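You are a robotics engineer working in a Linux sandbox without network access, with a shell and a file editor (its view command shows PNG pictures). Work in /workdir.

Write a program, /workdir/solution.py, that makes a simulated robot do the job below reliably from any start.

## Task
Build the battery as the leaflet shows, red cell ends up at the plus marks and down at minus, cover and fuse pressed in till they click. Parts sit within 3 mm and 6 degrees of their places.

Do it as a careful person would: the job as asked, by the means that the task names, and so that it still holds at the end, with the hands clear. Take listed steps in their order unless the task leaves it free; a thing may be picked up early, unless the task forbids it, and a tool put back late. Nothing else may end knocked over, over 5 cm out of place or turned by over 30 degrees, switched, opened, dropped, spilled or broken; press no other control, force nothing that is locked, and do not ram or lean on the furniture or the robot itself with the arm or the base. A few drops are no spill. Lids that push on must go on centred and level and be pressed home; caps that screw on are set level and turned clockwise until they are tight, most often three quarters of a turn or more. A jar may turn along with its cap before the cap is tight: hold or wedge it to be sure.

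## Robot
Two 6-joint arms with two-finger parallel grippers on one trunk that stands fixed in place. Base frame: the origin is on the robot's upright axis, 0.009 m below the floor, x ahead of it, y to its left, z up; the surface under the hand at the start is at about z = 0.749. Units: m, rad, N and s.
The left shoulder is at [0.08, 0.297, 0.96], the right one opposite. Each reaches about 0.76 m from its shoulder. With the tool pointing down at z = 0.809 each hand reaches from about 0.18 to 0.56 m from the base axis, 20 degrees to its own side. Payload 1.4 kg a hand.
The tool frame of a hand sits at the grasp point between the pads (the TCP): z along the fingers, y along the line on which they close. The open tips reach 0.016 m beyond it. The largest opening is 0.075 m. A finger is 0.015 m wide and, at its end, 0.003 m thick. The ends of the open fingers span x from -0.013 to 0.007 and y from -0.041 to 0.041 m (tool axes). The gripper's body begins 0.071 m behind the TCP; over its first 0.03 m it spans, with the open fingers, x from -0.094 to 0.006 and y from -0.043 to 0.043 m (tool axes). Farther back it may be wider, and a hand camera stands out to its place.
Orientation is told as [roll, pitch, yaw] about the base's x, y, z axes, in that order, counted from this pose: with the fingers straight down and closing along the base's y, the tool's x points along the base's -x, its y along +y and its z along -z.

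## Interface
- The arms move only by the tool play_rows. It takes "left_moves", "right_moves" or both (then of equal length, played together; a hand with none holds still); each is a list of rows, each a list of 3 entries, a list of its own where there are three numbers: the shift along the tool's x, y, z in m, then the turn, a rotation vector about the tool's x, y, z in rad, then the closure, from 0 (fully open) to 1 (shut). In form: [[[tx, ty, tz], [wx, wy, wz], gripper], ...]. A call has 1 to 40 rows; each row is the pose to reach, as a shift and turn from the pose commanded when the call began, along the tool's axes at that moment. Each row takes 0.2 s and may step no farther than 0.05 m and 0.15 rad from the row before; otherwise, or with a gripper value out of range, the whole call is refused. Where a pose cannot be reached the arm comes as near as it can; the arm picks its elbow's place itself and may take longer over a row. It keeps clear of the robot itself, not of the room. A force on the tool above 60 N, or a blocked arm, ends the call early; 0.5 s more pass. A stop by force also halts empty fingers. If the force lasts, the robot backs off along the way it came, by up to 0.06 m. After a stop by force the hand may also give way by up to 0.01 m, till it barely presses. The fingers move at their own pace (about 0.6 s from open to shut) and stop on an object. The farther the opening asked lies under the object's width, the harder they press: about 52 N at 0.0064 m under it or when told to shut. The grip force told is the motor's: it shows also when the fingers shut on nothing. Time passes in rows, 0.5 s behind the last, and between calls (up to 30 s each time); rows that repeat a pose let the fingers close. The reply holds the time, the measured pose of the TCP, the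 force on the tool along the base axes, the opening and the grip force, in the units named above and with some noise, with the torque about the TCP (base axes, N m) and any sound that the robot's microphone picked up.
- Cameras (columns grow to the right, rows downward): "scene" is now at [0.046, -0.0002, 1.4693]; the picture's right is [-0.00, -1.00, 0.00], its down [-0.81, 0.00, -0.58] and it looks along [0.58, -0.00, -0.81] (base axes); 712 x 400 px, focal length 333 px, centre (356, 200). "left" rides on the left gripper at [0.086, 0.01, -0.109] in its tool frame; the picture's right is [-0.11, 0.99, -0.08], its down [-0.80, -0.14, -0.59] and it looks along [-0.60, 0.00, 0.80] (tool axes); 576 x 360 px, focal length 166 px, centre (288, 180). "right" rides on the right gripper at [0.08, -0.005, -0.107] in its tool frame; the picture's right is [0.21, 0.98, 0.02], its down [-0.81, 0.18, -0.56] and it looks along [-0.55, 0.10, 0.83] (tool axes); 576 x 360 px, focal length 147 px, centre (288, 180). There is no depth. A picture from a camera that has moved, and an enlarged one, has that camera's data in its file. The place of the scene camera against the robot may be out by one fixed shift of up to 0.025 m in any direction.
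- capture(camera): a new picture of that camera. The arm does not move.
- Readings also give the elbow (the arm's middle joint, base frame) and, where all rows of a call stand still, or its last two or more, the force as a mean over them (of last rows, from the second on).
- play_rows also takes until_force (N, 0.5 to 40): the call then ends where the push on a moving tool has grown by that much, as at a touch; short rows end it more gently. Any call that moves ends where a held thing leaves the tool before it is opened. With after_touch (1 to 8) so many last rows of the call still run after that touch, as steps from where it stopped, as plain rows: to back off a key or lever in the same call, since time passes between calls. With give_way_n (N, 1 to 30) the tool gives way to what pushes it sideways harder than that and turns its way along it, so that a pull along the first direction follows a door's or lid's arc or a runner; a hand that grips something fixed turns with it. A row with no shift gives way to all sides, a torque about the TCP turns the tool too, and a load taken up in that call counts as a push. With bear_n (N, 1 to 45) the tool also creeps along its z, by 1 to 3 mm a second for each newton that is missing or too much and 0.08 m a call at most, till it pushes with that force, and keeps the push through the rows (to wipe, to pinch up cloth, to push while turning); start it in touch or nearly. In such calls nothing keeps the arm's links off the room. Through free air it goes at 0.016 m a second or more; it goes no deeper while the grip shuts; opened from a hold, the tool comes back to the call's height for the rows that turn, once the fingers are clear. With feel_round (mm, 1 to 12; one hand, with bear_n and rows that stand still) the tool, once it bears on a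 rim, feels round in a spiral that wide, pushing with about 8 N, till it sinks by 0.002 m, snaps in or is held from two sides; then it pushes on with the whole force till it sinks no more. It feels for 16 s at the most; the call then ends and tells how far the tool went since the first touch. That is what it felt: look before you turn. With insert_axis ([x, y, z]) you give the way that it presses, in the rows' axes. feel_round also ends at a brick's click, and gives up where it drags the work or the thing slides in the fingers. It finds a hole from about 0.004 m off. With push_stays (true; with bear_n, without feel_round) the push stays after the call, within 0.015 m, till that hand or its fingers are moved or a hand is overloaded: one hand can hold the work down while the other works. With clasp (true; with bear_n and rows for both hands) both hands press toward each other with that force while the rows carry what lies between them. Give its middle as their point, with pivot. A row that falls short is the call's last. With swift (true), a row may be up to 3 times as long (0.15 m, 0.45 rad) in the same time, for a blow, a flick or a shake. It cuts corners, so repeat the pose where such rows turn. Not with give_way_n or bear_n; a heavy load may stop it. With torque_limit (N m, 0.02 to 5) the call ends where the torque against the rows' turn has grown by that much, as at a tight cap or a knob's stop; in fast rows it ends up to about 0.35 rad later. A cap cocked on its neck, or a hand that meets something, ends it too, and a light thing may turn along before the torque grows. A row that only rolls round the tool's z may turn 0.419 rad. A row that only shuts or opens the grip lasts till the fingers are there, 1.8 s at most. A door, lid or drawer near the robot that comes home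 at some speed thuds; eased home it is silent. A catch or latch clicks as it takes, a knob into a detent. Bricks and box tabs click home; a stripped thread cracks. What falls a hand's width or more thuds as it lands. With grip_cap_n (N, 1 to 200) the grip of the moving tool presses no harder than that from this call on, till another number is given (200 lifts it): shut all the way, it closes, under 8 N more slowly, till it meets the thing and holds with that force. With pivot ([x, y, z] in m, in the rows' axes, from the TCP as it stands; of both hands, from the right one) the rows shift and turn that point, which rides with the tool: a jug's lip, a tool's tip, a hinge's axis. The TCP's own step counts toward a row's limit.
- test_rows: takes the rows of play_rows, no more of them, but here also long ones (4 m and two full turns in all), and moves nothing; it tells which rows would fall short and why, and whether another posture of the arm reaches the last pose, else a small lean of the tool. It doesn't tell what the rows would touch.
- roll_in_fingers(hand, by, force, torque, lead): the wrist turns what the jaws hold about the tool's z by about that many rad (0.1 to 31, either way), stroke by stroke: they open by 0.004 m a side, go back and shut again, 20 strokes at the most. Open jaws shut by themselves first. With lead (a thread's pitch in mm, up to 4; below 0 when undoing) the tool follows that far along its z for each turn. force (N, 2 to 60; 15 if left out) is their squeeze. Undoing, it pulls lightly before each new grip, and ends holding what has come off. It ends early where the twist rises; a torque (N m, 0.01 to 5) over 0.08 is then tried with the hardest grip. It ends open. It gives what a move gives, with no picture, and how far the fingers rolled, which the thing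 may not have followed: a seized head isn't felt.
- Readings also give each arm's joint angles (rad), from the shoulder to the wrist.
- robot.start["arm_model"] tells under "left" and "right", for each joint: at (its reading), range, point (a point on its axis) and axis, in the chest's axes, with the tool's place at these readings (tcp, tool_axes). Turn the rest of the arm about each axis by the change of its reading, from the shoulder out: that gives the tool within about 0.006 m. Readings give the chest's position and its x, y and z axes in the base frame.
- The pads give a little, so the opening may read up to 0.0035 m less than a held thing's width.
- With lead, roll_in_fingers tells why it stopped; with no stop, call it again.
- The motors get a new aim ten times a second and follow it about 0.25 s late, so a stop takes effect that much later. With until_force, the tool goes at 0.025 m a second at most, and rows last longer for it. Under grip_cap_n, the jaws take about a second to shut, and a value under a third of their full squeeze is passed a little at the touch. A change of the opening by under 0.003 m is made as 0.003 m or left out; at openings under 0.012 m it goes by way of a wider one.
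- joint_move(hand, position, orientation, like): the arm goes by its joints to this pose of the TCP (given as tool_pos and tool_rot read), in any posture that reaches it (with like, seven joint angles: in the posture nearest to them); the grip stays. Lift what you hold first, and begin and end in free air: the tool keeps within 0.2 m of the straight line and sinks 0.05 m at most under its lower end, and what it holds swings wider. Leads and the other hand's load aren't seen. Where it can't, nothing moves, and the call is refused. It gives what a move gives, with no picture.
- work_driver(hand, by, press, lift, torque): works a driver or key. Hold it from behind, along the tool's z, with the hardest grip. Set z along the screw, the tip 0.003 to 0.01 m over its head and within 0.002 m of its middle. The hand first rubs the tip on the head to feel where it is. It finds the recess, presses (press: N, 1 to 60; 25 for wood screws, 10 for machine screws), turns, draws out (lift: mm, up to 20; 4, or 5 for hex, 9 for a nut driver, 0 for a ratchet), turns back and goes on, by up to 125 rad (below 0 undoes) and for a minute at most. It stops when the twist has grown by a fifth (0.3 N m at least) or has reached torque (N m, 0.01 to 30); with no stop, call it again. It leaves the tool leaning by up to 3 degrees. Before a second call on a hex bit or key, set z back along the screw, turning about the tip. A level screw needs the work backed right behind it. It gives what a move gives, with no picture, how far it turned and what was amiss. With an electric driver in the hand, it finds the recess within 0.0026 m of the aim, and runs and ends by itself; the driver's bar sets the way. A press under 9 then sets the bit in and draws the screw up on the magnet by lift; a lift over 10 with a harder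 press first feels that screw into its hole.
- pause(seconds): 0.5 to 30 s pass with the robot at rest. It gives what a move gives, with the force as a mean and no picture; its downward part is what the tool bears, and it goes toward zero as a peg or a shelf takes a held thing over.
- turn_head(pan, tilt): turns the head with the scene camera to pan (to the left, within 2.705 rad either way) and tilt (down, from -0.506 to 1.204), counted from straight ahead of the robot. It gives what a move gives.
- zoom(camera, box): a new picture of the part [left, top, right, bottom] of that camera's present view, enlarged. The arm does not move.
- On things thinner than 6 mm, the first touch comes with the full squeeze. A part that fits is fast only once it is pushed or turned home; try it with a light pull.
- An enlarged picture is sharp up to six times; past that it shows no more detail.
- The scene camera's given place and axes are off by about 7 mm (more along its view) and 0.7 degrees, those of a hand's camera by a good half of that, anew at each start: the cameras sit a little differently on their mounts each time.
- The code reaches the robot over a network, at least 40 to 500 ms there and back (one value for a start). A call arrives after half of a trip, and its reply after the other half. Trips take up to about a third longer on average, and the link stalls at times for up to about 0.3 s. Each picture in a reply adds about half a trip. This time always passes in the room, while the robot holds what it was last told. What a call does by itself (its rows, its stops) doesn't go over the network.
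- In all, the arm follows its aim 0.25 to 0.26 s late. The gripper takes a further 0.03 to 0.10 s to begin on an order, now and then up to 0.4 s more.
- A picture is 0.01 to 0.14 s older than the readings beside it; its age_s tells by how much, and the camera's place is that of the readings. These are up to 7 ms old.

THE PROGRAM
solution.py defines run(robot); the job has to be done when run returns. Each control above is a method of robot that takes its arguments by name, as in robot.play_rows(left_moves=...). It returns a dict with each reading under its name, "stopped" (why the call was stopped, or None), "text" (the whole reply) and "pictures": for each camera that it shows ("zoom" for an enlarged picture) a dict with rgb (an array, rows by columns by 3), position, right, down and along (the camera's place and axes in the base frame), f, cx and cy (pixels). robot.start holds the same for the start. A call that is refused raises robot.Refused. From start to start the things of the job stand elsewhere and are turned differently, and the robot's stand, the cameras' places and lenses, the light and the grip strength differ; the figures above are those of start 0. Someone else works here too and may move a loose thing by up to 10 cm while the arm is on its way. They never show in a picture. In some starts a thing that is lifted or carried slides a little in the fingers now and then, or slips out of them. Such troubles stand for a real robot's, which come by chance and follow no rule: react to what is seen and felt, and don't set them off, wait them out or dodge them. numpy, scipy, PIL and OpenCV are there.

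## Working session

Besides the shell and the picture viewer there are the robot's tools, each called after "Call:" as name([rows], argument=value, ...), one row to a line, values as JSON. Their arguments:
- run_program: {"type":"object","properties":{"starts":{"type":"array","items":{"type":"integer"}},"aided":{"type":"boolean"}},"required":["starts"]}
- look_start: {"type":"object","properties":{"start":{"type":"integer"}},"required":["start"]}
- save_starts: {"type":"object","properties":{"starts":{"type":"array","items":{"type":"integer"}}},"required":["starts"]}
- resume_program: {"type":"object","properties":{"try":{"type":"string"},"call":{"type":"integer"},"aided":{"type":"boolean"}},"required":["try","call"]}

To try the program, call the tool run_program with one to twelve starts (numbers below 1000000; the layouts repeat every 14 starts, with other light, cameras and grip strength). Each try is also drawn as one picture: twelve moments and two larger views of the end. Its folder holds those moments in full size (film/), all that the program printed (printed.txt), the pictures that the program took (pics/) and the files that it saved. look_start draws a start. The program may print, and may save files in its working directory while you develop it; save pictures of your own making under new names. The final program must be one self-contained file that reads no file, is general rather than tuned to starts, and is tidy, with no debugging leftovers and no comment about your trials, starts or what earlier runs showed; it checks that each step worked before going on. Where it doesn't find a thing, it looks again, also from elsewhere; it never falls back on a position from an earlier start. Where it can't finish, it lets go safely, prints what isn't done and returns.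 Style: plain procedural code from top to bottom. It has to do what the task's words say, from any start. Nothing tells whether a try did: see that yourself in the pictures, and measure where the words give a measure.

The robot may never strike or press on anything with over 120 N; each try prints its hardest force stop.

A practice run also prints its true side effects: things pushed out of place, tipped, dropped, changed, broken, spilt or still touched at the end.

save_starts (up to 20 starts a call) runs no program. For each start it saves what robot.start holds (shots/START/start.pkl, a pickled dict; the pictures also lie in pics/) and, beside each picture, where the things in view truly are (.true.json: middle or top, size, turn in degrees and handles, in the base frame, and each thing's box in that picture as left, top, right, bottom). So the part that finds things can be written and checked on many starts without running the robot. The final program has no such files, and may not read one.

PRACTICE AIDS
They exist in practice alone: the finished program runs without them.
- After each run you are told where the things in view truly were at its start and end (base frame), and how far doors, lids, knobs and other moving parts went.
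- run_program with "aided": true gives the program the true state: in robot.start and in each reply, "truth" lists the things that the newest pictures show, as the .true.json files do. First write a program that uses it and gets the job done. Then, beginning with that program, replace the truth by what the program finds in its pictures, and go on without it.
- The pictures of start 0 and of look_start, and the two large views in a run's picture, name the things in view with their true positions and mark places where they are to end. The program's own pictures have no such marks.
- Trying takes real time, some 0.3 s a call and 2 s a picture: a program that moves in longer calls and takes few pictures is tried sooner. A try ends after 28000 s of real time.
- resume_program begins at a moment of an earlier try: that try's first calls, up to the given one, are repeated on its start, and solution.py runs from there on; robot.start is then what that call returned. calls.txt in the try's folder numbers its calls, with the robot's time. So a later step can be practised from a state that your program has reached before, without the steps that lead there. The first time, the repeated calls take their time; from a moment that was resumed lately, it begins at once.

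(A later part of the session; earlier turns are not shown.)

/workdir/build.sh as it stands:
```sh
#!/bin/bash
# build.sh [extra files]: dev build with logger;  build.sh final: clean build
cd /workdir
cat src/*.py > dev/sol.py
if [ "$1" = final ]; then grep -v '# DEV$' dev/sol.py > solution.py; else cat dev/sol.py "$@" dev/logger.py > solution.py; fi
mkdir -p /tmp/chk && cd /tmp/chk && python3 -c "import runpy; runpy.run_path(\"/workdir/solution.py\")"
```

```bash
cd /workdir && cat src/6_find.py
```

```text
# ---------------------------------------------------------------- finding and measuring the parts

FLAT, ON_SIDE, ON_END, UPSIDE_DOWN = np.eye(3), ry(np.pi / 2), rx(np.pi / 2), ry(np.pi)
FACES = {"cell": [FLAT, UPSIDE_DOWN, ON_SIDE], "spacer": [FLAT, UPSIDE_DOWN, ry(2.85)], "contact board": [FLAT, UPSIDE_DOWN],
         "cover": [FLAT, ON_SIDE, ON_END, UPSIDE_DOWN, ry(2.77)], "fuse": [ON_SIDE, UPSIDE_DOWN, FLAT, ON_END]}
ON_RAILS = ("spacer", "contact board")
SEARCH = {"cell": (4, 2.0, 26), "spacer": (14, 2.2, 46), "contact board": (20, 2.2, 42), "cover": (18, 3.0, 63),
          "fuse": (4, 1.0, 7)}    # the size of the patch of colour, and the step and span of the search around it
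SEARCH_ORDER = [("spacer", 2), ("contact board", 2), ("cell", 8), ("cover", 8), ("spacer", 10), ("contact board", 10),
                ("fuse", 12)]    # with the number of places to try
LYING = (0.003, 0.003, 0.0003, 0.01, 0.01, 0.08)    # how far a part may be from where it is thought to be
PROPPED = (0.004, 0.004, 0.003, 0.06, 0.06, 0.08)
STANDING_PROUD = (0.0007, 0.0007, 0.006, 0.02, 0.02, 0.015)
ASKEW = (0.004, 0.004, 0.004, 0.15, 0.15, 0.15)
IN_FINGERS = (0.003, 0.0006, 0.003, 0.015, 0.08, 0.015)
HEAD_SWAY = np.array([0.0005] * 3 + [0.001] * 3)
JOINT_SWAY = np.array([0.003, 0.003, 0.004, 0.006, 0.006, 0.006])


def screens(view, parts):
    return fixtures(sunk=1.5) + solids_of(parts) + [solid for hand in ARM for solid in arm_solids(hand, view["camera"])]


def visible_outline(view, part):
    outline = part_outline(part, within(part["pose"], view["pose"][0]))
    return outline, ~hidden(view["pose"][0], at(part["pose"], outline[:, :3]), screens(view, others(part) + [part]))


def visible_marks(view, part=None):
    """The outlines by which a camera is set right: the board's landmarks, and the spacer or cover once it is on."""
    eye = view["pose"][0]
    outline = np.vstack([placed(landmarks(view), KIT["board"])]
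                        + [placed(part_outline(top, within(top["pose"], eye)), top["pose"]) for top in built("cover") or built("spacer")])
    return outline, ~hidden(eye, outline[:, :3], screens(view, others(part) + [part] * bool(part)))


def fit_part(views, part, spread, reaches=(6, 4, 3, 2), slack=False, holder=None):
    """Fits the part's pose to the pictures; pose and spread are in the base frame, or in that of the hand that holds it.

    With slack, the cameras are set right as well. Gives the pose, the corrections of the arms' joints, and the
    numbers of the part's outline points that were met and missed. The holder's own camera doesn't judge the distance.
    """
    pieces = []
    for k, view in enumerate(views):
        pieces += [(k, True, *visible_outline(view, part))] + ([(k, False, *visible_marks(view, part))] if slack else [])
    grip = holder and compose(invert(true_pose(holder)), part["pose"])

    def model(x):
        pose, moved, farther = nudged(part["pose"], x), list(views), np.zeros((len(views), 3))
        for k, y in enumerate(x[7:].reshape(-1, 6)):
            camera = views[k]["camera"]
            if camera == "scene":
                moved[k] = dict(views[k], pose=nudged(views[k]["pose"], y))
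                continue
            tool = true_pose(camera, views[k]["q"] + y)
            moved[k] = dict(views[k], pose=hand_camera(camera, tool))
            if camera == holder:
                pose = compose(tool, compose((x[:3], turn(x[3:6])), grip))
                farther[k] = x[6] * unit(middle_of(part) - views[k]["pose"][0])
        return [(moved[k], placed(outline, shifted(pose, farther[k])) if own else outline, seen) for k, own, outline, seen in pieces]

    sways = [HEAD_SWAY if view["camera"] == "scene" else JOINT_SWAY for view in views if slack]
    x, _, shown, hits = fit_edges(model, np.concatenate([spread, [0.01], *sways]), reaches)
    own = np.concatenate([np.full(len(outline), own) for _, own, outline, _ in pieces])
    pose = compose((x[:3], turn(x[3:6])), grip) if holder else nudged(part["pose"], x)
    corrections = {view["camera"]: y for view, y in zip(views, x[7:].reshape(-1, 6)) if view["camera"] in ARM}
    return pose, corrections, (hits & own).sum(), (shown & own & ~hits).sum()


def likeness(colours, kind):
    """How much these colours are like that of this kind of part."""
    r, g, b = np.moveaxis(colours + 12, -1, 0)
    if kind == "cell":
        return np.minimum((g - r) / (g + r), 0.5) * (b - r > 0.4 * (g - r)) * (b - r < 1.45 * (g - r))
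    if kind == "cover":
        return -np.log(np.clip(colours.max(-1), 40, 150)) - 3 * np.minimum(abs(b - r) / (b + r), 0.17)
    if kind == "contact board":
        return np.maximum((g - np.maximum(r, b)) / (g + b), -0.03)
    return (r - g) / (r + g) if kind == "spacer" else (b - g) / (b + g + 60)


def usual_likeness(view, solid, kind, percentile=60):
    """The likeness of the colour that prevails where the solid is seen."""
    colours = view["image"][covered(view, [solid], 0)]
    return np.percentile(likeness(colours[::1 + len(colours) // 2000], kind), percentile) if len(colours) else 0.0


def board_blueness(views, camera):
    return usual_likeness(next(view for view in views if view["camera"] == camera), at(KIT["board"], BOARD), "fuse")


def covered(view, solids, margin):
    """The pixels that these solids take up."""
    mask = np.zeros(view["image"].shape[:2], np.uint8)
    for solid in solids:
        cv2.fillConvexPoly(mask, cv2.convexHull(np.clip(project(view, solid), -9999, 9999).astype(np.int32)), 1)
    return cv2.dilate(mask, np.ones((2 * margin + 1,) * 2, np.uint8)) > 0


def likely_places(views, kind, size, height):
    """A grid at this height (mm) over board and table: its points, and how each stands out in the kind's colour."""
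    u, v = np.meshgrid(np.arange(-300, 420, 2.0), np.arange(-540, 600, 2.0))
    points = at(KIT["board"], np.stack([u, v, 0 * u], -1))
    points[..., 2] = floor_height(points) + height * KIT["scale"]
    in_reach = np.any([np.linalg.norm(points - shoulder(hand), axis=-1) < 0.68 for hand in SIDE], 0) & (points[..., 0] > 0.15)
    odds = np.where(on_board(points, 15), 1.0, 0.6 * in_reach)
    values = []
    for view in views:
        blur = size * KIT["scale"] * view["f"] / norm(view["pose"][0] - KIT["board"][0])
        image = likeness(view["image"], kind)
        if kind == "fuse":
            image = np.maximum(image - float(board_blueness(views, view["camera"])), 0)
        else:
            hands = [solid for hand in ARM for solid in hand_solids(hand, true_pose(hand)) if view["camera"] == "scene"]
            image[covered(view, fixtures()[:2] * (kind != "cell") + solids_of(others(None)) + hands, 3)] = np.median(image)
        image = cv2.GaussianBlur(image, (0, 0), blur)
        background = cv2.morphologyEx(image, cv2.MORPH_OPEN, np.ones((2 * int(4 * blur) + 1,) * 2, np.uint8))
        if kind == "fuse":    # large blue things lie on the table
            background += 5 * cv2.GaussianBlur(image * ~covered(view, [at(KIT["board"], BOARD)], 0), (0, 0), 6 * blur)
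        image -= background
        pixels = project(view, points)
        values.append(sample(image, pixels) * in_picture(view, pixels, 3 * blur))
    return points.reshape(-1, 3), (odds * np.max(values, 0)).ravel()


def try_poses(view, part, places, face, step):
    """The part in its likeliest poses with its middle at one of the places, on this face and turned any way."""
    middle = SOLIDS[part["kind"]][0].mean(0)
    eye, found = view["pose"][0], []
    turns = np.radians(np.arange(0, 360 if abs(face[2, 2]) < 0.99 else 5 if part["kind"] == "cell" else 180, 5))
    for R in [rz(angle) @ face for angle in turns]:
        pose = at((places.mean(0), R), -middle), R
        outline = placed(part_outline(dict(part, pose=pose), within(pose, eye)), pose)
        outline = outline[~hidden(eye, outline[:, :3], solids_of([dict(part, pose=pose)]))][::2]
        across = np.cross(outline[:, 3:6], unit(eye - pose[0]))
        across *= 0.7 * step * KIT["scale"] / (np.linalg.norm(across, axis=1, keepdims=True) + 1e-9)
        across = project(view, outline[:, :3] + across) - project(view, outline[:, :3])
        pixels = project(view, outline[:, :3] + (places - places.mean(0))[:, None])
        scores = (contrast(view, outline, pixels, across) - 0.3).sum(1)
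        if part["kind"] == "cover":    # a crowd of cells has as many edges, but nothing dark between them
            scores += 30 * likeness(sample(view["image"], 0.7 * pixels[:, ::3] + 0.3 * pixels.mean(1, keepdims=True)), "cover").mean(1)
        found.append((scores.max(), shifted(pose, places[scores.argmax()] - places.mean(0))))
    poses = [pose for _, pose in sorted(found, key=lambda f: -f[0])]
    return [dict(part, pose=pose) for pose in poses[:3] + [pose for pose in poses if pose[1][:, 2] @ poses[0][1][:, 2] < -0.8][:1]]


def flipped(part):
    return part["kind"] not in ("cell", "fuse") and part["pose"][1][2, 2] < -0.5


def spread_of(part):
    return PROPPED if part["kind"] in ON_RAILS or part.get("propped") else LYING


def laid_flat(part):
    """The pose of the part lying squarely on what is under it."""
    kind, R, middle = part["kind"], part["pose"][1], middle_of(part)
    up = R[:, np.abs(R[2]).argmax()] if kind != "cell" or abs(R[2, 2]) > 0.7 else unit(UP - R[2, 2] * R[:, 2])
    R = turn(np.cross(up * np.sign(up[2]), UP)) @ R
    middle[2] = floor_height(middle, kind == "cell" and abs(R[2, 2]) > 0.7) + resting_height(kind, R) * KIT["scale"]
    return at((middle, R), -SOLIDS[kind][0].mean(0)), R


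def has_its_colour(views, part):
    """The fuse is bluer than all around it, the cover darker than what is lit beside it, the contact board's back all green."""
    kind, middle = part["kind"], middle_of(part)
    view, square = best_view(views, middle), corners((-1, -1, 0), (1, 1, 0))
    own = usual_likeness(view, solids_of([part])[0], kind)
    part["excess"] = own - usual_likeness(view, middle + 0.09 * square, kind, 20)  # DEV
    if kind == "fuse":
        ring = middle + circle(0, 0, 0, 0.022, 40)[None, :, :3]
        paler = likeness(sample(view["image"], project(view, ring)), kind) < np.where(on_board(ring, 10), own - 0.03, own / 4)
        return own > 0.04 + board_blueness(views, view["camera"]) and np.mean(paler & in_picture(view, project(view, ring))) > 0.85
    if kind == "contact board" and flipped(part):
        return usual_likeness(view, solids_of([part])[1], kind, 30) > 0.6 * own > 0
    return kind != "cover" or own > 0.15 + usual_likeness(view, middle + 0.09 * square, kind, 20)


def showing(views, point):
    """The views that have the point in their picture, the nearest first."""
    return sorted((view for view in views if in_picture(view, project(view, point))), key=lambda view: norm(view["pose"][0] - point))


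def checked(views, part, sides=()):
    """The part with its pose refined from above and also scored from the side, or None if it is not there."""
    spread = spread_of(part)
    if spread is LYING:
        part["pose"] = laid_flat(part)
    view = best_view(views, part["pose"][0])
    pose, _, met, missed = fit_part([view], part, spread, (5, 4, 3, 3))
    body, ray = at(pose, SOLIDS[part["kind"]][0]), view["pose"][0] - pose[0]
    sunk = (KIT["board"][0][2] - body[on_board(body), 2]).max(initial=0) * (spread is PROPPED)
    part["pose"] = pose = shifted(pose, min(sunk, 0.004) * ray / ray[2])
    least = max(55 if part["kind"] == "cover" else 20, (4 if part["kind"] in ON_RAILS else 1.7) * missed)
    if met < least or not has_its_colour(views, part):
        return None
    spine = np.outer(np.arange(-27, 28, 6), UP)
    if any(cdist(at(pose, spine), at(other["pose"], spine)).min() < 0.009 for other in others(part) if other["kind"] == part["kind"]):
        return None
    sides = showing(sides, middle_of(part))
    more = fit_part(sides[:1], part, spread, (9, 4, 3, 3))[2:] if sides and part["kind"] != "cell" else (0, 0)
    part.update(met=met + more[0], missed=missed + more[1])
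    return part


def resting_height(kind, R):
    """How high (mm) the middle of the part's main body is when it lies turned so."""
    heights = [(solid @ R.T)[:, 2] for solid in SOLIDS[kind]]
    return heights[0].mean() - np.concatenate(heights).min()


def best_view(views, point):
    return min(views, key=lambda view: np.sum((project(view, point) / view["image"].shape[1::-1] - 0.5) ** 4))


def find_part(views, sides, kind, tries):
    """One more part of this kind than those that are known, or None."""
    size, step, span = SEARCH[kind]
    level = resting_height(kind, FACES[kind][0])
    points, values = likely_places(views, kind, size, level)
    u, v = np.meshgrid(*[np.arange(-span, span, step)] * 2)
    found = []
    for _ in range(tries):
        peak = points[values.argmax()]
        values[np.abs(points - peak)[:, :2].max(1) < span * KIT["scale"]] = 0
        view = best_view(views, peak)
        for rank, face in enumerate(FACES[kind]):
            height = resting_height(kind, face) + (6 if kind in ON_RAILS and face is FLAT else 0)
            places = on_level(view, project(view, peak), peak[2] + (height - level) * KIT["scale"])
            places = places + np.c_[u.ravel(), v.ravel(), 0 * u.ravel()] * KIT["scale"]
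            places[:, 2] = floor_height(places, kind == "cell" and face is not ON_SIDE) + height * KIT["scale"]
            guess = {"kind": kind, "doubt": 15 * rank if kind == "fuse" else 30 * (kind != "cell" and face[2, 2] < -0.5),
                     "propped": 0.5 < abs(face[2, 2]) < 0.99}
            found += [checked(views, part, sides) for part in try_poses(view, guess, places, face, step)]
            best = max(filter(None, found), key=lambda part: part["met"] - 2 * part["missed"] - part["doubt"], default=None)
            sure = best is not None and best["met"] > (2.5 if kind == "cell" else 4) * best["missed"]
            if sure and kind == "cell" and face is UPSIDE_DOWN:
                break
        if sure:
            break
    return best


def find_prop(views, part):
    """A lying cell may rest on something with one end or both. That shows only from the side."""
    ends, eye, fits = at(part["pose"], [-32 * UP, 32 * UP]), views[0]["pose"][0], []
    for rises in [*itertools.product((0, 12, 24), repeat=2), (0, 38), (38, 0)]:
        a, b = ends + (eye - ends) * (0.001 * np.array(rises) / (eye - ends)[:, 2])[:, None]
        across = unit(np.cross(UP, b - a))
        part["pose"] = (a + b) / 2, np.c_[np.cross(across, unit(b - a)), across, unit(b - a)]
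        pose, _, met, missed = fit_part(views, part, PROPPED if any(rises) else LYING, (8, 4, 3, 3))
        fits.append(((met - missed) / (met + missed + 20) - 0.08 * any(rises), pose, any(rises)))
    print("props", np.round([f[0] for f in fits], 2))  # DEV
    _, part["pose"], part["propped"] = max(fits, key=lambda fit: fit[0])


def forget(part):
    for name in ("loose", "built"):
        KIT[name] = [other for other in KIT[name] if other is not part]


def missing(kind):
    return sum(part["kind"] == kind for part in others(None)) < (len(POCKETS) if kind == "cell" else 1)


def align_board(view):
    """Follows a small shift of the board in a picture from the head. Tells if its landmarks were met."""
    outline = landmarks(view)
    seen = visible_marks(view)[1][:len(outline)]
    x, _, shown, hits = fit_edges(lambda x: [(view, placed(outline, slid(KIT["board"], x)), seen)], (0.003, 0.003, 0.01), (10, 4, 3, 2))
    put_board(slid(KIT["board"], x))
    return hits.sum() > 0.55 * shown.sum()


def correct_arm(view, correction):
    hand = view["camera"]
    ARM[hand]["local"] = ARM[hand]["local"] + correction
    view["pose"] = hand_camera(hand, true_pose(hand, view["q"]))


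def align_hand(view, parts=()):
    """Sets a hand's camera right by what it sees of the board and of these parts, if that is enough."""
    pieces = [visible_marks(view)]
    for part in parts:
        outline, seen = visible_outline(view, part)
        pieces.append((placed(outline, part["pose"]), seen))
    hand, (outline, seen), fits = view["camera"], map(np.concatenate, zip(*pieces)), []
    if (seen & in_picture(view, project(view, outline[:, :3]))).sum() < 50:
        return
    for reach in (0.03, 0.1):
        x, _, shown, hits = fit_edges(lambda x: [(dict(view, pose=hand_camera(hand, true_pose(hand, view["q"] + x))), outline, seen)],
                                      2 * JOINT_SWAY, (np.clip(reach * view["f"], 9, 60), 7, 4, 3, 2))
        fits.append((hits.sum() * (1 - reach), x))
        if hits.sum() > 0.8 * shown.sum():
            break
    correct_arm(view, max(fits, key=lambda fit: fit[0])[1])


def survey(robot, wide):
    """Pictures from the head of the board and its surroundings, or, if wide, of all the table within reach."""
    tiles = [(0, 0), (0, 215), (0, -215)] + wide * [(u, v) for u in (0, 250) for v in range(-430, 431, 215) if u or abs(v) > 215]
    views = [look(robot, "scene", at(KIT["board"], corners((u - 240, v - 150, 0), (u + 190, v + 150, 0)))) for u, v in tiles]
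    return views if align_board(views[0]) else None


def side_views(robot):
    """Pictures of the board from the resting hands."""
    views = [look(robot, hand, at(KIT["board"], [(u, side * v, z) for u in (-120, 140) for v in (0, 270) for z in (0, 70)]))
             for hand, side in SIDE.items()]
    for view in views:
        align_hand(view)
    return views


def seek_missing(views, sides, searches=SEARCH_ORDER):
    for kind, tries in searches:
        while missing(kind):
            part = find_part(views, sides, kind, tries)
            if part is None:
                break
            if kind == "cell" and abs(part["pose"][1][2, 2]) < 0.7:
                find_prop([best_view(views, middle_of(part)), *showing(sides, middle_of(part))], part)
            KIT["loose"].append(part)
            print("found", kind, within(KIT["board"], middle_of(part)).round(), part["pose"][1][:, 2].round(2), part["met"], part["missed"], round(part["excess"], 2))  # DEV


def take_stock(robot, wide=False):
    """Brings the list of loose parts up to date: the known ones are checked, the missing ones sought."""
    views = survey(robot, wide) or (find_board(robot) and survey(robot, wide))
    if not views:
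        return False
    for part in list(KIT["loose"]):
        if checked(views, part) is None:
            print("lost", part["kind"], within(KIT["board"], middle_of(part)).round())  # DEV
            forget(part)
    if any(map(missing, SOLIDS)):
        sides = side_views(robot) + KIT.pop("near_views", [])
        seek_missing(views, sides)
        seek_missing(sides, views, SEARCH_ORDER[-1:])
    return True
```

```bash
cd /workdir && rm -rf dev/src_c12a && cp -r src dev/src_c12a && ./build.sh && grep -c "def run" solution.py && grep -c dev_load solution.py
```

```text
2
1
```

Call:
run_program(starts=[204,206,196,197,199,200,202,203,205,207,208,209])

```text
start 204: the program ran to its end; ended at 1470 s after 960 calls; force stops 0; side effects: none; picture: runs/054_start204/film.png
truly, at the start (base frame, m): battery cell middle [0.38, -0.011, 0.781], turned -148.0 degrees; battery cell middle [0.403, 0.114, 0.781], turned 99.0 degrees; battery cell middle [0.404, 0.191, 0.781], turned 1.0 degrees; battery cell middle [0.41, 0.253, 0.781], turned -31.0 degrees; battery cell middle [0.465, -0.003, 0.781], turned 34.0 degrees; battery cell middle [0.446, 0.163, 0.781], turned 95.0 degrees; battery cell middle [0.45, 0.217, 0.781], turned -68.0 degrees; battery cell middle [0.495, 0.061, 0.781], turned -156.0 degrees; battery cell middle [0.496, 0.113, 0.781], turned 176.0 degrees; battery cell middle [0.486, 0.185, 0.781], turned 111.0 degrees; cell spacer middle [0.508, -0.229, 0.765], turned 90.0 degrees; contact board middle [0.597, -0.232, 0.761], turned 85.0 degrees; battery cover middle [0.599, 0.188, 0.775], turned 177.0 degrees; blade fuse middle [0.383, -0.293, 0.75], turned -67.0 degrees; battery base middle [0.517, -0.042, 0.761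], turned -91.0 degrees; battery kit board middle [0.517, -0.047, 0.759], turned -91.0 degrees
truly, at the end (base frame, m): battery cell middle [0.537, -0.029, 0.785], turned -164.0 degrees; battery cell middle [0.537, -0.007, 0.785], turned 146.0 degrees; battery cell middle [0.514, -0.074, 0.785], turned 5.0 degrees; battery cell middle [0.514, -0.097, 0.785], turned -47.0 degrees; battery cell middle [0.537, -0.075, 0.785], turned -12.0 degrees; battery cell middle [0.515, -0.029, 0.785], turned 78.0 degrees; battery cell middle [0.515, -0.052, 0.785], turned -99.0 degrees; battery cell middle [0.536, -0.097, 0.785], turned -110.0 degrees; battery cell middle [0.515, -0.006, 0.785], turned 127.0 degrees; cell spacer middle [0.526, -0.052, 0.82], turned 89.0 degrees; contact board middle [0.526, -0.052, 0.827], turned 89.0 degrees; battery cover middle [0.526, -0.052, 0.806], turned 89.0 degrees; blade fuse middle [0.526, -0.051, 0.848], turned -91.0 degrees; folded blue t-shirt middle [0.475, -0.514, 0.787], turned -91.0 degrees; folded blue t-shirt middle [0.476, -0.514, 0.766], turned -89.0 degrees; blue t-shirt middle [0.495, 0.451, 0.766], its own corners (two of the hem, then the upper outer ends) [[0.417, 0.445, 0.736], [0.49, 0.454, 0.736], [0.545, 0.349, 0.736], [0.442, 0.527, 0.736]], the middle of its top edge [0.58, 0.426, 0.74], 20% lying open
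real s 2182 cpu 183

start 206: the program ran to its end; ended at 1126 s after 680 calls; force stops 0; side effects: none; picture: runs/054_start206/film.png
truly, at the start (base frame, m): battery cell middle [0.383, 0.028, 0.791], turned 6.0 degrees; battery cell middle [0.401, 0.058, 0.791], turned -117.0 degrees; battery cell middle [0.393, 0.136, 0.791], turned -128.0 degrees; battery cell middle [0.414, 0.25, 0.778], turned -144.0 degrees; battery cell middle [0.46, 0.001, 0.791], turned -16.0 degrees; battery cell middle [0.447, 0.085, 0.791], turned -168.0 degrees; battery cell middle [0.446, 0.137, 0.791], turned 66.0 degrees; battery cell middle [0.495, 0.009, 0.791], turned -114.0 degrees; battery cell middle [0.494, 0.06, 0.791], turned 118.0 degrees; battery cell middle [0.538, 0.131, 0.791], turned -10.0 degrees; cell spacer middle [0.486, -0.303, 0.773], turned 76.0 degrees; contact board middle [0.596, -0.278, 0.771], turned -89.0 degrees; battery cover middle [0.606, 0.084, 0.797], turned 106.0 degrees; blade fuse middle [0.422, -0.229, 0.76], turned 70.0 degrees; blue t-shirt middle [0.483, 0.398, 0.776], its own corners (two of the hem, then the upper outer ends) [[0.405, 0.39, 0.746], [0.478, 0.401, 0.746], [0.536, 0.298, 0.746], [0.428, 0.472, 0.746]], the middle of its top edge [0.568, 0.376, 0.75], 20% lying open; battery base middle [0.52, -0.094, 0.771], turned -89.0 degrees
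truly, at the end (base frame, m): battery cell middle [0.533, -0.083, 0.795], turned -25.0 degrees; battery cell middle [0.533, -0.061, 0.795], turned -76.0 degrees; battery cell middle [0.51, -0.129, 0.795], turned -173.0 degrees; battery cell middle [0.51, -0.06, 0.795], turned -168.0 degrees; battery cell middle [0.51, -0.106, 0.795], turned -14.0 degrees; battery cell middle [0.533, -0.106, 0.795], turned -138.0 degrees; battery cell middle [0.533, -0.129, 0.795], turned 24.0 degrees; battery cell middle [0.51, -0.083, 0.795], turned -127.0 degrees; battery cell middle [0.533, -0.151, 0.795], turned 146.0 degrees; battery cell middle [0.51, -0.151, 0.795], turned 5.0 degrees; cell spacer middle [0.522, -0.106, 0.83], turned 90.0 degrees; contact board middle [0.522, -0.106, 0.837], turned -90.0 degrees; battery cover middle [0.522, -0.106, 0.816], turned 90.0 degrees; blade fuse middle [0.522, -0.106, 0.859], turned 90.0 degrees; blue t-shirt middle [0.483, 0.398, 0.776], its own corners (two of the hem, then the upper outer ends) [[0.405, 0.39, 0.746], [0.478, 0.401, 0.746], [0.536, 0.298, 0.746], [0.428, 0.472, 0.746]], the middle of its top edge [0.568, 0.376, 0.75], 20% lying open; folded blue t-shirt middle [0.493, -0.567, 0.797], turned -89.0 degrees
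real s 1639 cpu 107

start 196: the program ran to its end; ended at 783 s after 424 calls; force stops 0; side effects: none; picture: runs/054_start196/film.png
truly, at the start (base frame, m): battery cell middle [0.455, 0.061, 0.795], turned -118.0 degrees; battery cell middle [0.459, 0.144, 0.795], turned 114.0 degrees; battery cell middle [0.44, 0.176, 0.795], turned 150.0 degrees; battery cell middle [0.445, 0.28, 0.795], turned -72.0 degrees; battery cell middle [0.497, 0.063, 0.795], turned 76.0 degrees; battery cell middle [0.485, 0.19, 0.795], turned 96.0 degrees; battery cell middle [0.496, 0.226, 0.795], turned -162.0 degrees; battery cell middle [0.558, 0.103, 0.795], turned 46.0 degrees; battery cell middle [0.53, 0.146, 0.795], turned -35.0 degrees; battery cell middle [0.579, 0.21, 0.795], turned -20.0 degrees; cell spacer middle [0.608, -0.187, 0.779], turned 86.0 degrees; contact board middle [0.688, -0.174, 0.776], turned 103.0 degrees; battery cover middle [0.673, 0.205, 0.802], turned 95.0 degrees; blade fuse middle [0.501, -0.153, 0.764], turned -149.0 degrees; blue t-shirt middle [0.507, 0.489, 0.781], its own corners (two of the hem, then the upper outer ends) [[0.431, 0.472, 0.751], [0.501, 0.491, 0.751], [0.57, 0.395, 0.75], [0.444, 0.557, 0.75]], the middle of its top edge [0.594, 0.475, 0.754], 20% lying open; battery base middle [0.593, 0.003, 0.775], turned -83.0 degrees
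truly, at the end (base frame, m): battery cell middle [0.582, 0.041, 0.8], turned -66.0 degrees; battery cell middle [0.465, 0.143, 0.795], turned 114.0 degrees; battery cell middle [0.61, -0.002, 0.8], turned 155.0 degrees; battery cell middle [0.588, -0.004, 0.8], turned -66.0 degrees; battery cell middle [0.613, -0.025, 0.8], turned 52.0 degrees; battery cell middle [0.489, 0.187, 0.795], turned 96.0 degrees; battery cell middle [0.53, 0.19, 0.771], turned 67.0 degrees; battery cell middle [0.605, 0.043, 0.8], turned 96.0 degrees; battery cell middle [0.616, -0.047, 0.8], turned -72.0 degrees; battery cell middle [0.608, 0.021, 0.8], turned -43.0 degrees; cell spacer middle [0.613, -0.188, 0.779], turned 85.0 degrees; contact board middle [0.693, -0.175, 0.776], turned 103.0 degrees; battery cover middle [0.679, 0.203, 0.802], turned 94.0 degrees; blade fuse middle [0.506, -0.153, 0.764], turned -150.0 degrees; blue t-shirt middle [0.507, 0.489, 0.781], its own corners (two of the hem, then the upper outer ends) [[0.431, 0.472, 0.751], [0.501, 0.491, 0.751], [0.57, 0.395, 0.75], [0.444, 0.557, 0.75]], the middle of its top edge [0.594, 0.475, 0.754], 20% lying open; folded blue t-shirt middle [0.614, -0.471, 0.801], turned -83.0 degrees
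real s 1107 cpu 152

start 197: the program ran to its end; ended at 1124 s after 717 calls; force stops 0; side effects: none; picture: runs/054_start197/film.png
truly, at the start (base frame, m): battery cell middle [0.453, 0.036, 0.781], turned -130.0 degrees; battery cell middle [0.449, 0.084, 0.781], turned 88.0 degrees; battery cell middle [0.431, 0.15, 0.781], turned 85.0 degrees; battery cell middle [0.441, 0.204, 0.781], turned 71.0 degrees; battery cell middle [0.484, -0.001, 0.781], turned -34.0 degrees; battery cell middle [0.492, 0.089, 0.781], turned -61.0 degrees; battery cell middle [0.485, 0.159, 0.781], turned 67.0 degrees; battery cell middle [0.53, 0.022, 0.781], turned -160.0 degrees; battery cell middle [0.534, 0.092, 0.781], turned 65.0 degrees; battery cell middle [0.53, 0.139, 0.781], turned 161.0 degrees; cell spacer middle [0.565, -0.222, 0.766], turned -85.0 degrees; contact board middle [0.658, -0.23, 0.761], turned -59.0 degrees; battery cover middle [0.626, 0.078, 0.775], turned 94.0 degrees; blade fuse middle [0.459, -0.202, 0.752], turned -109.0 degrees; blue t-shirt middle [0.495, 0.44, 0.77], its own corners (two of the hem, then the upper outer ends) [[0.419, 0.425, 0.74], [0.49, 0.442, 0.74], [0.555, 0.344, 0.74], [0.435, 0.51, 0.74]], the middle of its top edge [0.582, 0.424, 0.744], 20% lying open; battery base middle [0.568, -0.049, 0.762], turned -85.0 degrees
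truly, at the end (base frame, m): battery cell middle [0.589, -0.077, 0.785], turned -142.0 degrees; battery cell middle [0.591, -0.098, 0.785], turned 79.0 degrees; battery cell middle [0.568, -0.078, 0.785], turned 61.0 degrees; battery cell middle [0.57, -0.099, 0.785], turned -59.0 degrees; battery cell middle [0.585, -0.035, 0.785], turned -45.0 degrees; battery cell middle [0.566, -0.058, 0.785], turned 33.0 degrees; battery cell middle [0.583, -0.014, 0.785], turned -126.0 degrees; battery cell middle [0.587, -0.056, 0.785], turned 26.0 degrees; battery cell middle [0.563, -0.016, 0.785], turned 138.0 degrees; cell spacer middle [0.577, -0.057, 0.817], turned -85.0 degrees; contact board middle [0.576, -0.057, 0.824], turned 95.0 degrees; battery cover middle [0.577, -0.057, 0.804], turned 95.0 degrees; blade fuse middle [0.577, -0.057, 0.843], turned 95.0 degrees; blue t-shirt middle [0.495, 0.44, 0.77], its own corners (two of the hem, then the upper outer ends) [[0.419, 0.425, 0.74], [0.49, 0.442, 0.74], [0.555, 0.344, 0.74], [0.435, 0.51, 0.74]], the middle of its top edge [0.582, 0.424, 0.744], 20% lying open; folded blue t-shirt middle [0.576, -0.523, 0.79], turned -85.0 degrees; folded blue t-shirt middle [0.577, -0.522, 0.769], turned -83.0 degrees
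real s 1700 cpu 116

start 199: the program ran to its end; ended at 1172 s after 731 calls; force stops 0; side effects: none; picture: runs/054_start199/film.png
truly, at the start (base frame, m): battery cell middle [0.412, -0.042, 0.789], turned -155.0 degrees; battery cell middle [0.447, 0.039, 0.789], turned -135.0 degrees; battery cell middle [0.434, 0.135, 0.789], turned -11.0 degrees; battery cell middle [0.453, 0.19, 0.789], turned 46.0 degrees; battery cell middle [0.496, -0.06, 0.789], turned -174.0 degrees; battery cell middle [0.49, 0.086, 0.789], turned -67.0 degrees; battery cell middle [0.48, 0.119, 0.789], turned -147.0 degrees; battery cell middle [0.512, -0.011, 0.789], turned -80.0 degrees; battery cell middle [0.533, 0.057, 0.789], turned -178.0 degrees; battery cell middle [0.537, 0.106, 0.789], turned -140.0 degrees; cell spacer middle [0.587, -0.264, 0.77], turned 31.0 degrees; contact board middle [0.479, -0.284, 0.77], turned 103.0 degrees; battery cover middle [0.59, 0.082, 0.783], turned 81.0 degrees; blade fuse middle [0.388, -0.263, 0.759], turned 101.0 degrees; battery base middle [0.541, -0.093, 0.769], turned -95.0 degrees; battery kit board middle [0.54, -0.098, 0.768], turned -95.0 degrees
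truly, at the end (base frame, m): battery cell middle [0.558, -0.081, 0.793], turned -175.0 degrees; battery cell middle [0.56, -0.059, 0.793], turned -109.0 degrees; battery cell middle [0.552, -0.146, 0.793], turned 1.0 degrees; battery cell middle [0.534, -0.101, 0.793], turned 10.0 degrees; battery cell middle [0.554, -0.124, 0.793], turned -149.0 degrees; battery cell middle [0.53, -0.144, 0.793], turned 132.0 degrees; battery cell middle [0.556, -0.103, 0.793], turned -129.0 degrees; battery cell middle [0.538, -0.057, 0.793], turned -129.0 degrees; cell spacer middle [0.545, -0.102, 0.827], turned 85.0 degrees; contact board middle [0.545, -0.102, 0.833], turned -95.0 degrees; battery cover middle [0.545, -0.102, 0.813], turned -95.0 degrees; blade fuse middle [0.545, -0.102, 0.854], turned 84.0 degrees; folded blue t-shirt middle [0.462, -0.561, 0.796], turned -95.0 degrees; folded blue t-shirt middle [0.464, -0.56, 0.775], turned -94.0 degrees; folded blue t-shirt middle [0.466, -0.568, 0.754], turned -97.0 degrees; blue t-shirt middle [0.558, 0.4, 0.776], its own corners (two of the hem, then the upper outer ends) [[0.48, 0.4, 0.746], [0.553, 0.404, 0.746], [0.6, 0.295, 0.746], [0.511, 0.48, 0.746]], the middle of its top edge [0.641, 0.368, 0.75], 20% lying open
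real s 1722 cpu 119

start 200: the program ran to its end; ended at 1144 s after 727 calls; force stops 0; side effects: none; picture: runs/054_start200/film.png
truly, at the start (base frame, m): battery cell middle [0.441, 0.034, 0.783], turned -91.0 degrees; battery cell middle [0.442, 0.149, 0.783], turned 138.0 degrees; battery cell middle [0.426, 0.224, 0.783], turned -42.0 degrees; battery cell middle [0.456, 0.266, 0.783], turned 61.0 degrees; battery cell middle [0.488, 0.039, 0.783], turned 176.0 degrees; battery cell middle [0.487, 0.177, 0.783], turned 145.0 degrees; battery cell middle [0.466, 0.214, 0.783], turned -11.0 degrees; battery cell middle [0.537, 0.102, 0.783], turned 132.0 degrees; battery cell middle [0.535, 0.154, 0.783], turned -78.0 degrees; battery cell middle [0.532, 0.205, 0.783], turned 164.0 degrees; cell spacer middle [0.538, -0.198, 0.767], turned 84.0 degrees; contact board middle [0.623, -0.186, 0.764], turned 102.0 degrees; battery cover middle [0.648, 0.176, 0.777], turned 11.0 degrees; blade fuse middle [0.415, -0.177, 0.74], turned -75.0 degrees; battery base middle [0.564, 0.0, 0.763], turned -87.0 degrees; battery kit board middle [0.564, -0.005, 0.762], turned -87.0 degrees
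truly, at the end (base frame, m): battery cell middle [0.56, 0.039, 0.787], turned -73.0 degrees; battery cell middle [0.563, -0.029, 0.787], turned -39.0 degrees; battery cell middle [0.562, -0.007, 0.787], turned 36.0 degrees; battery cell middle [0.586, -0.028, 0.787], turned -180.0 degrees; battery cell middle [0.561, 0.016, 0.787], turned 134.0 degrees; battery cell middle [0.564, -0.052, 0.787], turned -23.0 degrees; battery cell middle [0.587, -0.051, 0.787], turned -120.0 degrees; battery cell middle [0.583, 0.017, 0.787], turned 137.0 degrees; cell spacer middle [0.573, -0.006, 0.823], turned 93.0 degrees; contact board middle [0.573, -0.006, 0.83], turned -87.0 degrees; battery cover middle [0.573, -0.006, 0.808], turned 93.0 degrees; blade fuse middle [0.573, -0.006, 0.851], turned 93.0 degrees; blue t-shirt middle [0.515, 0.491, 0.769], its own corners (two of the hem, then the upper outer ends) [[0.438, 0.481, 0.739], [0.509, 0.494, 0.739], [0.57, 0.392, 0.739], [0.458, 0.564, 0.739]], the middle of its top edge [0.601, 0.471, 0.743], 20% lying open; folded blue t-shirt middle [0.549, -0.474, 0.789], turned -87.0 degrees; folded blue t-shirt middle [0.55, -0.473, 0.768], turned -86.0 degrees; folded blue t-shirt middle [0.554, -0.48, 0.747], turned -89.0 degrees
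real s 1632 cpu 125

start 202: the program ran to its end; ended at 1003 s after 655 calls; force stops 0; side effects: none; picture: runs/054_start202/film.png
truly, at the start (base frame, m): battery cell middle [0.398, 0.033, 0.785], turned -56.0 degrees; battery cell middle [0.412, 0.123, 0.785], turned -4.0 degrees; battery cell middle [0.391, 0.159, 0.785], turned 98.0 degrees; battery cell middle [0.394, 0.247, 0.785], turned 154.0 degrees; battery cell middle [0.45, 0.047, 0.785], turned 83.0 degrees; battery cell middle [0.458, 0.15, 0.785], turned -13.0 degrees; battery cell middle [0.456, 0.202, 0.785], turned 122.0 degrees; battery cell middle [0.506, 0.074, 0.785], turned -57.0 degrees; battery cell middle [0.505, 0.126, 0.785], turned 51.0 degrees; battery cell middle [0.535, 0.158, 0.785], turned 97.0 degrees; cell spacer middle [0.608, -0.229, 0.769], turned -95.0 degrees; contact board middle [0.505, -0.227, 0.763], turned 134.0 degrees; battery cover middle [0.593, 0.184, 0.779], turned -62.0 degrees; blade fuse middle [0.412, -0.276, 0.755], turned 77.0 degrees; battery base middle [0.532, -0.028, 0.765], turned -88.0 degrees; blue t-shirt middle [0.49, 0.463, 0.771], its own corners (two of the hem, then the upper outer ends) [[0.412, 0.454, 0.741], [0.484, 0.466, 0.741], [0.544, 0.364, 0.741], [0.434, 0.537, 0.741]], the middle of its top edge [0.575, 0.442, 0.745], 20% lying open
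truly, at the end (base frame, m): battery cell middle [0.547, -0.012, 0.789], turned -85.0 degrees; battery cell middle [0.525, -0.058, 0.789], turned -33.0 degrees; battery cell middle [0.548, -0.08, 0.789], turned 115.0 degrees; battery cell middle [0.526, -0.081, 0.789], turned 5.0 degrees; battery cell middle [0.548, -0.058, 0.789], turned 84.0 degrees; battery cell middle [0.548, -0.035, 0.789], turned -72.0 degrees; battery cell middle [0.525, -0.036, 0.789], turned 96.0 degrees; battery cell middle [0.524, -0.013, 0.789], turned 38.0 degrees; battery cell middle [0.524, 0.01, 0.789], turned 114.0 degrees; cell spacer middle [0.536, -0.035, 0.825], turned -89.0 degrees; contact board middle [0.536, -0.035, 0.832], turned -89.0 degrees; battery cover middle [0.536, -0.035, 0.81], turned -89.0 degrees; blade fuse middle [0.536, -0.035, 0.853], turned 91.0 degrees; blue t-shirt middle [0.49, 0.463, 0.771], its own corners (two of the hem, then the upper outer ends) [[0.412, 0.454, 0.741], [0.484, 0.466, 0.741], [0.544, 0.364, 0.741], [0.434, 0.537, 0.741]], the middle of its top edge [0.575, 0.442, 0.745], 20% lying open; folded blue t-shirt middle [0.51, -0.502, 0.791], turned -88.0 degrees; folded blue t-shirt middle [0.512, -0.501, 0.77], turned -87.0 degrees
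real s 1464 cpu 117

start 203: the program ran to its end; ended at 1078 s after 628 calls; force stops 0; side effects: none; picture: runs/054_start203/film.png
truly, at the start (base frame, m): battery cell middle [0.416, 0.003, 0.788], turned 130.0 degrees; battery cell middle [0.429, 0.034, 0.788], turned -40.0 degrees; battery cell middle [0.394, 0.086, 0.788], turned -22.0 degrees; battery cell middle [0.391, 0.237, 0.776], turned -126.0 degrees; battery cell middle [0.461, 0.032, 0.788], turned -7.0 degrees; battery cell middle [0.436, 0.077, 0.788], turned -127.0 degrees; battery cell middle [0.468, 0.113, 0.788], turned 148.0 degrees; battery cell middle [0.487, 0.002, 0.788], turned -38.0 degrees; battery cell middle [0.506, 0.06, 0.788], turned -137.0 degrees; battery cell middle [0.503, 0.112, 0.788], turned -141.0 degrees; cell spacer middle [0.5, -0.279, 0.768], turned -179.0 degrees; contact board middle [0.61, -0.294, 0.766], turned 102.0 degrees; battery cover middle [0.586, 0.107, 0.782], turned -68.0 degrees; blade fuse middle [0.444, -0.224, 0.757], turned 100.0 degrees; blue t-shirt middle [0.482, 0.397, 0.774], its own corners (two of the hem, then the upper outer ends) [[0.405, 0.386, 0.744], [0.476, 0.4, 0.744], [0.538, 0.299, 0.743], [0.424, 0.47, 0.743]], the middle of its top edge [0.568, 0.378, 0.747], 20% lying open; folded blue t-shirt middle [0.528, -0.567, 0.794], turned -87.0 degrees
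truly, at the end (base frame, m): battery cell middle [0.559, -0.078, 0.792], turned 104.0 degrees; battery cell middle [0.536, -0.079, 0.792], turned -68.0 degrees; battery cell middle [0.563, -0.146, 0.792], turned 10.0 degrees; battery cell middle [0.535, -0.056, 0.792], turned -151.0 degrees; battery cell middle [0.54, -0.147, 0.792], turned 12.0 degrees; battery cell middle [0.558, -0.055, 0.792], turned -79.0 degrees; battery cell middle [0.537, -0.102, 0.792], turned 116.0 degrees; battery cell middle [0.56, -0.101, 0.792], turned -80.0 degrees; battery cell middle [0.561, -0.123, 0.792], turned -152.0 degrees; cell spacer middle [0.549, -0.101, 0.828], turned -87.0 degrees; contact board middle [0.548, -0.101, 0.834], turned -87.0 degrees; battery cover middle [0.549, -0.101, 0.813], turned 93.0 degrees; blade fuse middle [0.557, -0.372, 0.757], turned 121.0 degrees; blue t-shirt middle [0.482, 0.397, 0.774], its own corners (two of the hem, then the upper outer ends) [[0.405, 0.386, 0.744], [0.476, 0.4, 0.744], [0.538, 0.299, 0.743], [0.424, 0.47, 0.743]], the middle of its top edge [0.568, 0.378, 0.747], 20% lying open; folded blue t-shirt middle [0.528, -0.567, 0.794], turned -87.0 degrees; folded blue t-shirt middle [0.529, -0.566, 0.773], turned -86.0 degrees
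real s 1428 cpu 121

start 205: the program ran to its end; ended at 1007 s after 654 calls; force stops 0; side effects: none; picture: runs/054_start205/film.png
truly, at the start (base frame, m): battery cell middle [0.428, -0.014, 0.791], turned 145.0 degrees; battery cell middle [0.429, 0.058, 0.791], turned -161.0 degrees; battery cell middle [0.445, 0.157, 0.791], turned -125.0 degrees; battery cell middle [0.432, 0.188, 0.791], turned 80.0 degrees; battery cell middle [0.485, 0.048, 0.791], turned 112.0 degrees; battery cell middle [0.468, 0.096, 0.791], turned -22.0 degrees; battery cell middle [0.486, 0.171, 0.791], turned -93.0 degrees; battery cell middle [0.505, 0.01, 0.791], turned 50.0 degrees; battery cell middle [0.534, 0.068, 0.791], turned 111.0 degrees; battery cell middle [0.547, 0.097, 0.791], turned -2.0 degrees; cell spacer middle [0.497, -0.271, 0.775], turned 83.0 degrees; contact board middle [0.599, -0.293, 0.771], turned 129.0 degrees; battery cover middle [0.643, 0.032, 0.785], turned 101.0 degrees; blade fuse middle [0.398, -0.336, 0.76], turned 143.0 degrees; battery base middle [0.539, -0.088, 0.771], turned -97.0 degrees; battery kit board middle [0.538, -0.094, 0.769], turned -97.0 degrees
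truly, at the end (base frame, m): battery cell middle [0.557, -0.075, 0.795], turned 122.0 degrees; battery cell middle [0.56, -0.053, 0.795], turned -138.0 degrees; battery cell middle [0.534, -0.073, 0.795], turned -146.0 degrees; battery cell middle [0.532, -0.095, 0.795], turned 92.0 degrees; battery cell middle [0.552, -0.121, 0.795], turned 28.0 degrees; battery cell middle [0.549, -0.143, 0.795], turned 2.0 degrees; battery cell middle [0.537, -0.05, 0.795], turned -97.0 degrees; battery cell middle [0.529, -0.118, 0.795], turned 105.0 degrees; battery cell middle [0.526, -0.14, 0.795], turned -39.0 degrees; cell spacer middle [0.543, -0.096, 0.83], turned 83.0 degrees; contact board middle [0.542, -0.096, 0.837], turned -97.0 degrees; battery cover middle [0.543, -0.096, 0.816], turned 83.0 degrees; blade fuse middle [0.543, -0.096, 0.859], turned 82.0 degrees; folded blue t-shirt middle [0.449, -0.554, 0.797], turned -96.0 degrees; folded blue t-shirt middle [0.45, -0.553, 0.776], turned -95.0 degrees; folded blue t-shirt middle [0.453, -0.561, 0.755], turned -98.0 degrees
real s 1510 cpu 104

start 207: the program ran to its end; ended at 1284 s after 694 calls; force stops 0; side effects: none; picture: runs/054_start207/film.png
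truly, at the start (base frame, m): battery cell middle [0.438, -0.004, 0.791], turned -62.0 degrees; battery cell middle [0.437, 0.048, 0.791], turned -130.0 degrees; battery cell middle [0.437, 0.099, 0.791], turned -163.0 degrees; battery cell middle [0.436, 0.151, 0.791], turned -166.0 degrees; battery cell middle [0.467, -0.114, 0.791], turned -79.0 degrees; battery cell middle [0.483, 0.074, 0.791], turned 164.0 degrees; battery cell middle [0.483, 0.126, 0.791], turned 6.0 degrees; battery cell middle [0.531, -0.003, 0.791], turned -60.0 degrees; battery cell middle [0.53, 0.049, 0.791], turned -143.0 degrees; battery cell middle [0.552, 0.093, 0.791], turned 118.0 degrees; cell spacer middle [0.513, -0.294, 0.775], turned -85.0 degrees; contact board middle [0.606, -0.295, 0.771], turned 103.0 degrees; battery cover middle [0.622, 0.088, 0.785], turned -87.0 degrees; blade fuse middle [0.427, -0.194, 0.76], turned -59.0 degrees; battery base middle [0.555, -0.106, 0.771], turned -89.0 degrees; battery kit board middle [0.555, -0.111, 0.77], turned -89.0 degrees
truly, at the end (base frame, m): battery cell middle [0.575, -0.136, 0.795], turned -107.0 degrees; battery cell middle [0.574, -0.113, 0.795], turned -100.0 degrees; battery cell middle [0.575, -0.159, 0.795], turned -133.0 degrees; battery cell middle [0.552, -0.159, 0.795], turned 148.0 degrees; battery cell middle [0.574, -0.091, 0.795], turned -78.0 degrees; battery cell middle [0.551, -0.091, 0.795], turned 150.0 degrees; battery cell middle [0.552, -0.114, 0.795], turned -25.0 degrees; battery cell middle [0.552, -0.136, 0.795], turned -172.0 degrees; battery cell middle [0.551, -0.068, 0.795], turned 103.0 degrees; cell spacer middle [0.563, -0.114, 0.831], turned 90.0 degrees; contact board middle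 [0.563, -0.114, 0.837], turned -90.0 degrees; battery cover middle [0.563, -0.114, 0.816], turned -89.0 degrees; blade fuse middle [0.563, -0.113, 0.859], turned 91.0 degrees; blue t-shirt middle [0.52, 0.387, 0.777], its own corners (two of the hem, then the upper outer ends) [[0.443, 0.379, 0.747], [0.515, 0.39, 0.747], [0.573, 0.287, 0.746], [0.466, 0.461, 0.746]], the middle of its top edge [0.606, 0.364, 0.751], 20% lying open; folded blue t-shirt middle [0.526, -0.579, 0.797], turned -89.0 degrees; folded blue t-shirt middle [0.527, -0.578, 0.776], turned -88.0 degrees
real s 1824 cpu 133

start 208: the program ran to its end; ended at 1164 s after 670 calls; force stops 0; side effects: none; picture: runs/054_start208/film.png
truly, at the start (base frame, m): battery cell middle [0.436, -0.081, 0.787], turned -120.0 degrees; battery cell middle [0.434, -0.013, 0.787], turned 128.0 degrees; battery cell middle [0.451, 0.056, 0.787], turned -139.0 degrees; battery cell middle [0.446, 0.15, 0.787], turned -172.0 degrees; battery cell middle [0.473, -0.064, 0.787], turned 148.0 degrees; battery cell middle [0.487, 0.053, 0.787], turned 127.0 degrees; battery cell middle [0.493, 0.101, 0.787], turned 83.0 degrees; battery cell middle [0.516, -0.068, 0.787], turned -119.0 degrees; battery cell middle [0.538, -0.003, 0.787], turned -161.0 degrees; battery cell middle [0.573, 0.047, 0.787], turned -104.0 degrees; cell spacer middle [0.588, -0.355, 0.771], turned -111.0 degrees; contact board middle [0.5, -0.336, 0.767], turned -100.0 degrees; battery cover middle [0.631, 0.001, 0.793], turned 82.0 degrees; blade fuse middle [0.401, -0.251, 0.756], turned -150.0 degrees; battery base middle [0.546, -0.157, 0.767], turned -95.0 degrees; battery kit board middle [0.546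, -0.162, 0.766], turned -95.0 degrees
truly, at the end (base frame, m): battery cell middle [0.568, -0.145, 0.791], turned -126.0 degrees; battery cell middle [0.571, -0.123, 0.791], turned 152.0 degrees; battery cell middle [0.542, -0.188, 0.791], turned -173.0 degrees; battery cell middle [0.541, -0.21, 0.791], turned 139.0 degrees; battery cell middle [0.548, -0.121, 0.791], turned 141.0 degrees; battery cell middle [0.547, -0.143, 0.791], turned 120.0 degrees; battery cell middle [0.565, -0.19, 0.791], turned 48.0 degrees; battery cell middle [0.545, -0.165, 0.791], turned -140.0 degrees; cell spacer middle [0.556, -0.166, 0.826], turned -95.0 degrees; contact board middle [0.555, -0.167, 0.833], turned -95.0 degrees; battery cover middle [0.556, -0.166, 0.812], turned 85.0 degrees; blade fuse middle [0.556, -0.166, 0.854], turned 84.0 degrees; folded blue t-shirt middle [0.468, -0.624, 0.793], turned -95.0 degrees; folded blue t-shirt middle [0.469, -0.624, 0.772], turned -94.0 degrees; folded blue t-shirt middle [0.472, -0.632, 0.751], turned -97.0 degrees; blue t-shirt middle [0.564, 0.336, 0.773], its own corners (two of the hem, then the upper outer ends) [[0.486, 0.336, 0.743], [0.559, 0.34, 0.743], [0.605, 0.231, 0.743], [0.517, 0.416, 0.743]], the middle of its top edge [0.646, 0.305, 0.747], 20% lying open
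real s 1686 cpu 125

start 209: the program ran to its end; ended at 1058 s after 676 calls; force stops 0; side effects: none; picture: runs/054_start209/film.png
truly, at the start (base frame, m): battery cell middle [0.362, 0.041, 0.755], turned 79.0 degrees; battery cell middle [0.43, 0.094, 0.791], turned 126.0 degrees; battery cell middle [0.446, 0.164, 0.791], turned -47.0 degrees; battery cell middle [0.482, 0.247, 0.791], turned 4.0 degrees; battery cell middle [0.443, 0.037, 0.791], turned 35.0 degrees; battery cell middle [0.49, 0.137, 0.791], turned 61.0 degrees; battery cell middle [0.492, 0.187, 0.791], turned 105.0 degrees; battery cell middle [0.52, 0.037, 0.791], turned -6.0 degrees; battery cell middle [0.534, 0.11, 0.791], turned -148.0 degrees; battery cell middle [0.536, 0.16, 0.791], turned 3.0 degrees; cell spacer middle [0.523, -0.197, 0.774], turned 70.0 degrees; contact board middle [0.615, -0.225, 0.772], turned 88.0 degrees; battery cover middle [0.626, 0.14, 0.785], turned 4.0 degrees; blade fuse middle [0.437, -0.257, 0.761], turned -73.0 degrees; blue t-shirt middle [0.541, 0.452, 0.778], its own corners (two of the hem, then the upper outer ends) [[0.463, 0.448, 0.748], [0.536, 0.456, 0.748], [0.588, 0.35, 0.747], [0.49, 0.53, 0.747]], the middle of its top edge [0.625, 0.425, 0.752], 20% lying open; battery base middle [0.551, -0.041, 0.772], turned -92.0 degrees
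truly, at the end (base frame, m): battery cell middle [0.545, -0.092, 0.795], turned -7.0 degrees; battery cell middle [0.57, -0.005, 0.795], turned 138.0 degrees; battery cell middle [0.545, -0.07, 0.795], turned -64.0 degrees; battery cell middle [0.546, -0.048, 0.795], turned -29.0 degrees; battery cell middle [0.57, -0.027, 0.795], turned 32.0 degrees; battery cell middle [0.567, -0.093, 0.795], turned 13.0 degrees; battery cell middle [0.568, -0.071, 0.795], turned 88.0 degrees; battery cell middle [0.568, -0.049, 0.795], turned 20.0 degrees; battery cell middle [0.547, -0.026, 0.795], turned -166.0 degrees; battery cell middle [0.548, -0.004, 0.795], turned 15.0 degrees; cell spacer middle [0.557, -0.049, 0.83], turned 87.0 degrees; contact board middle [0.557, -0.049, 0.836], turned 87.0 degrees; battery cover middle [0.558, -0.049, 0.815], turned -92.0 degrees; blade fuse middle [0.514, -0.302, 0.761], turned -74.0 degrees; folded blue t-shirt middle [0.498, -0.512, 0.798], turned -92.0 degrees; folded blue t-shirt middle [0.499, -0.512, 0.777], turned -91.0 degrees
real s 1515 cpu 161
```

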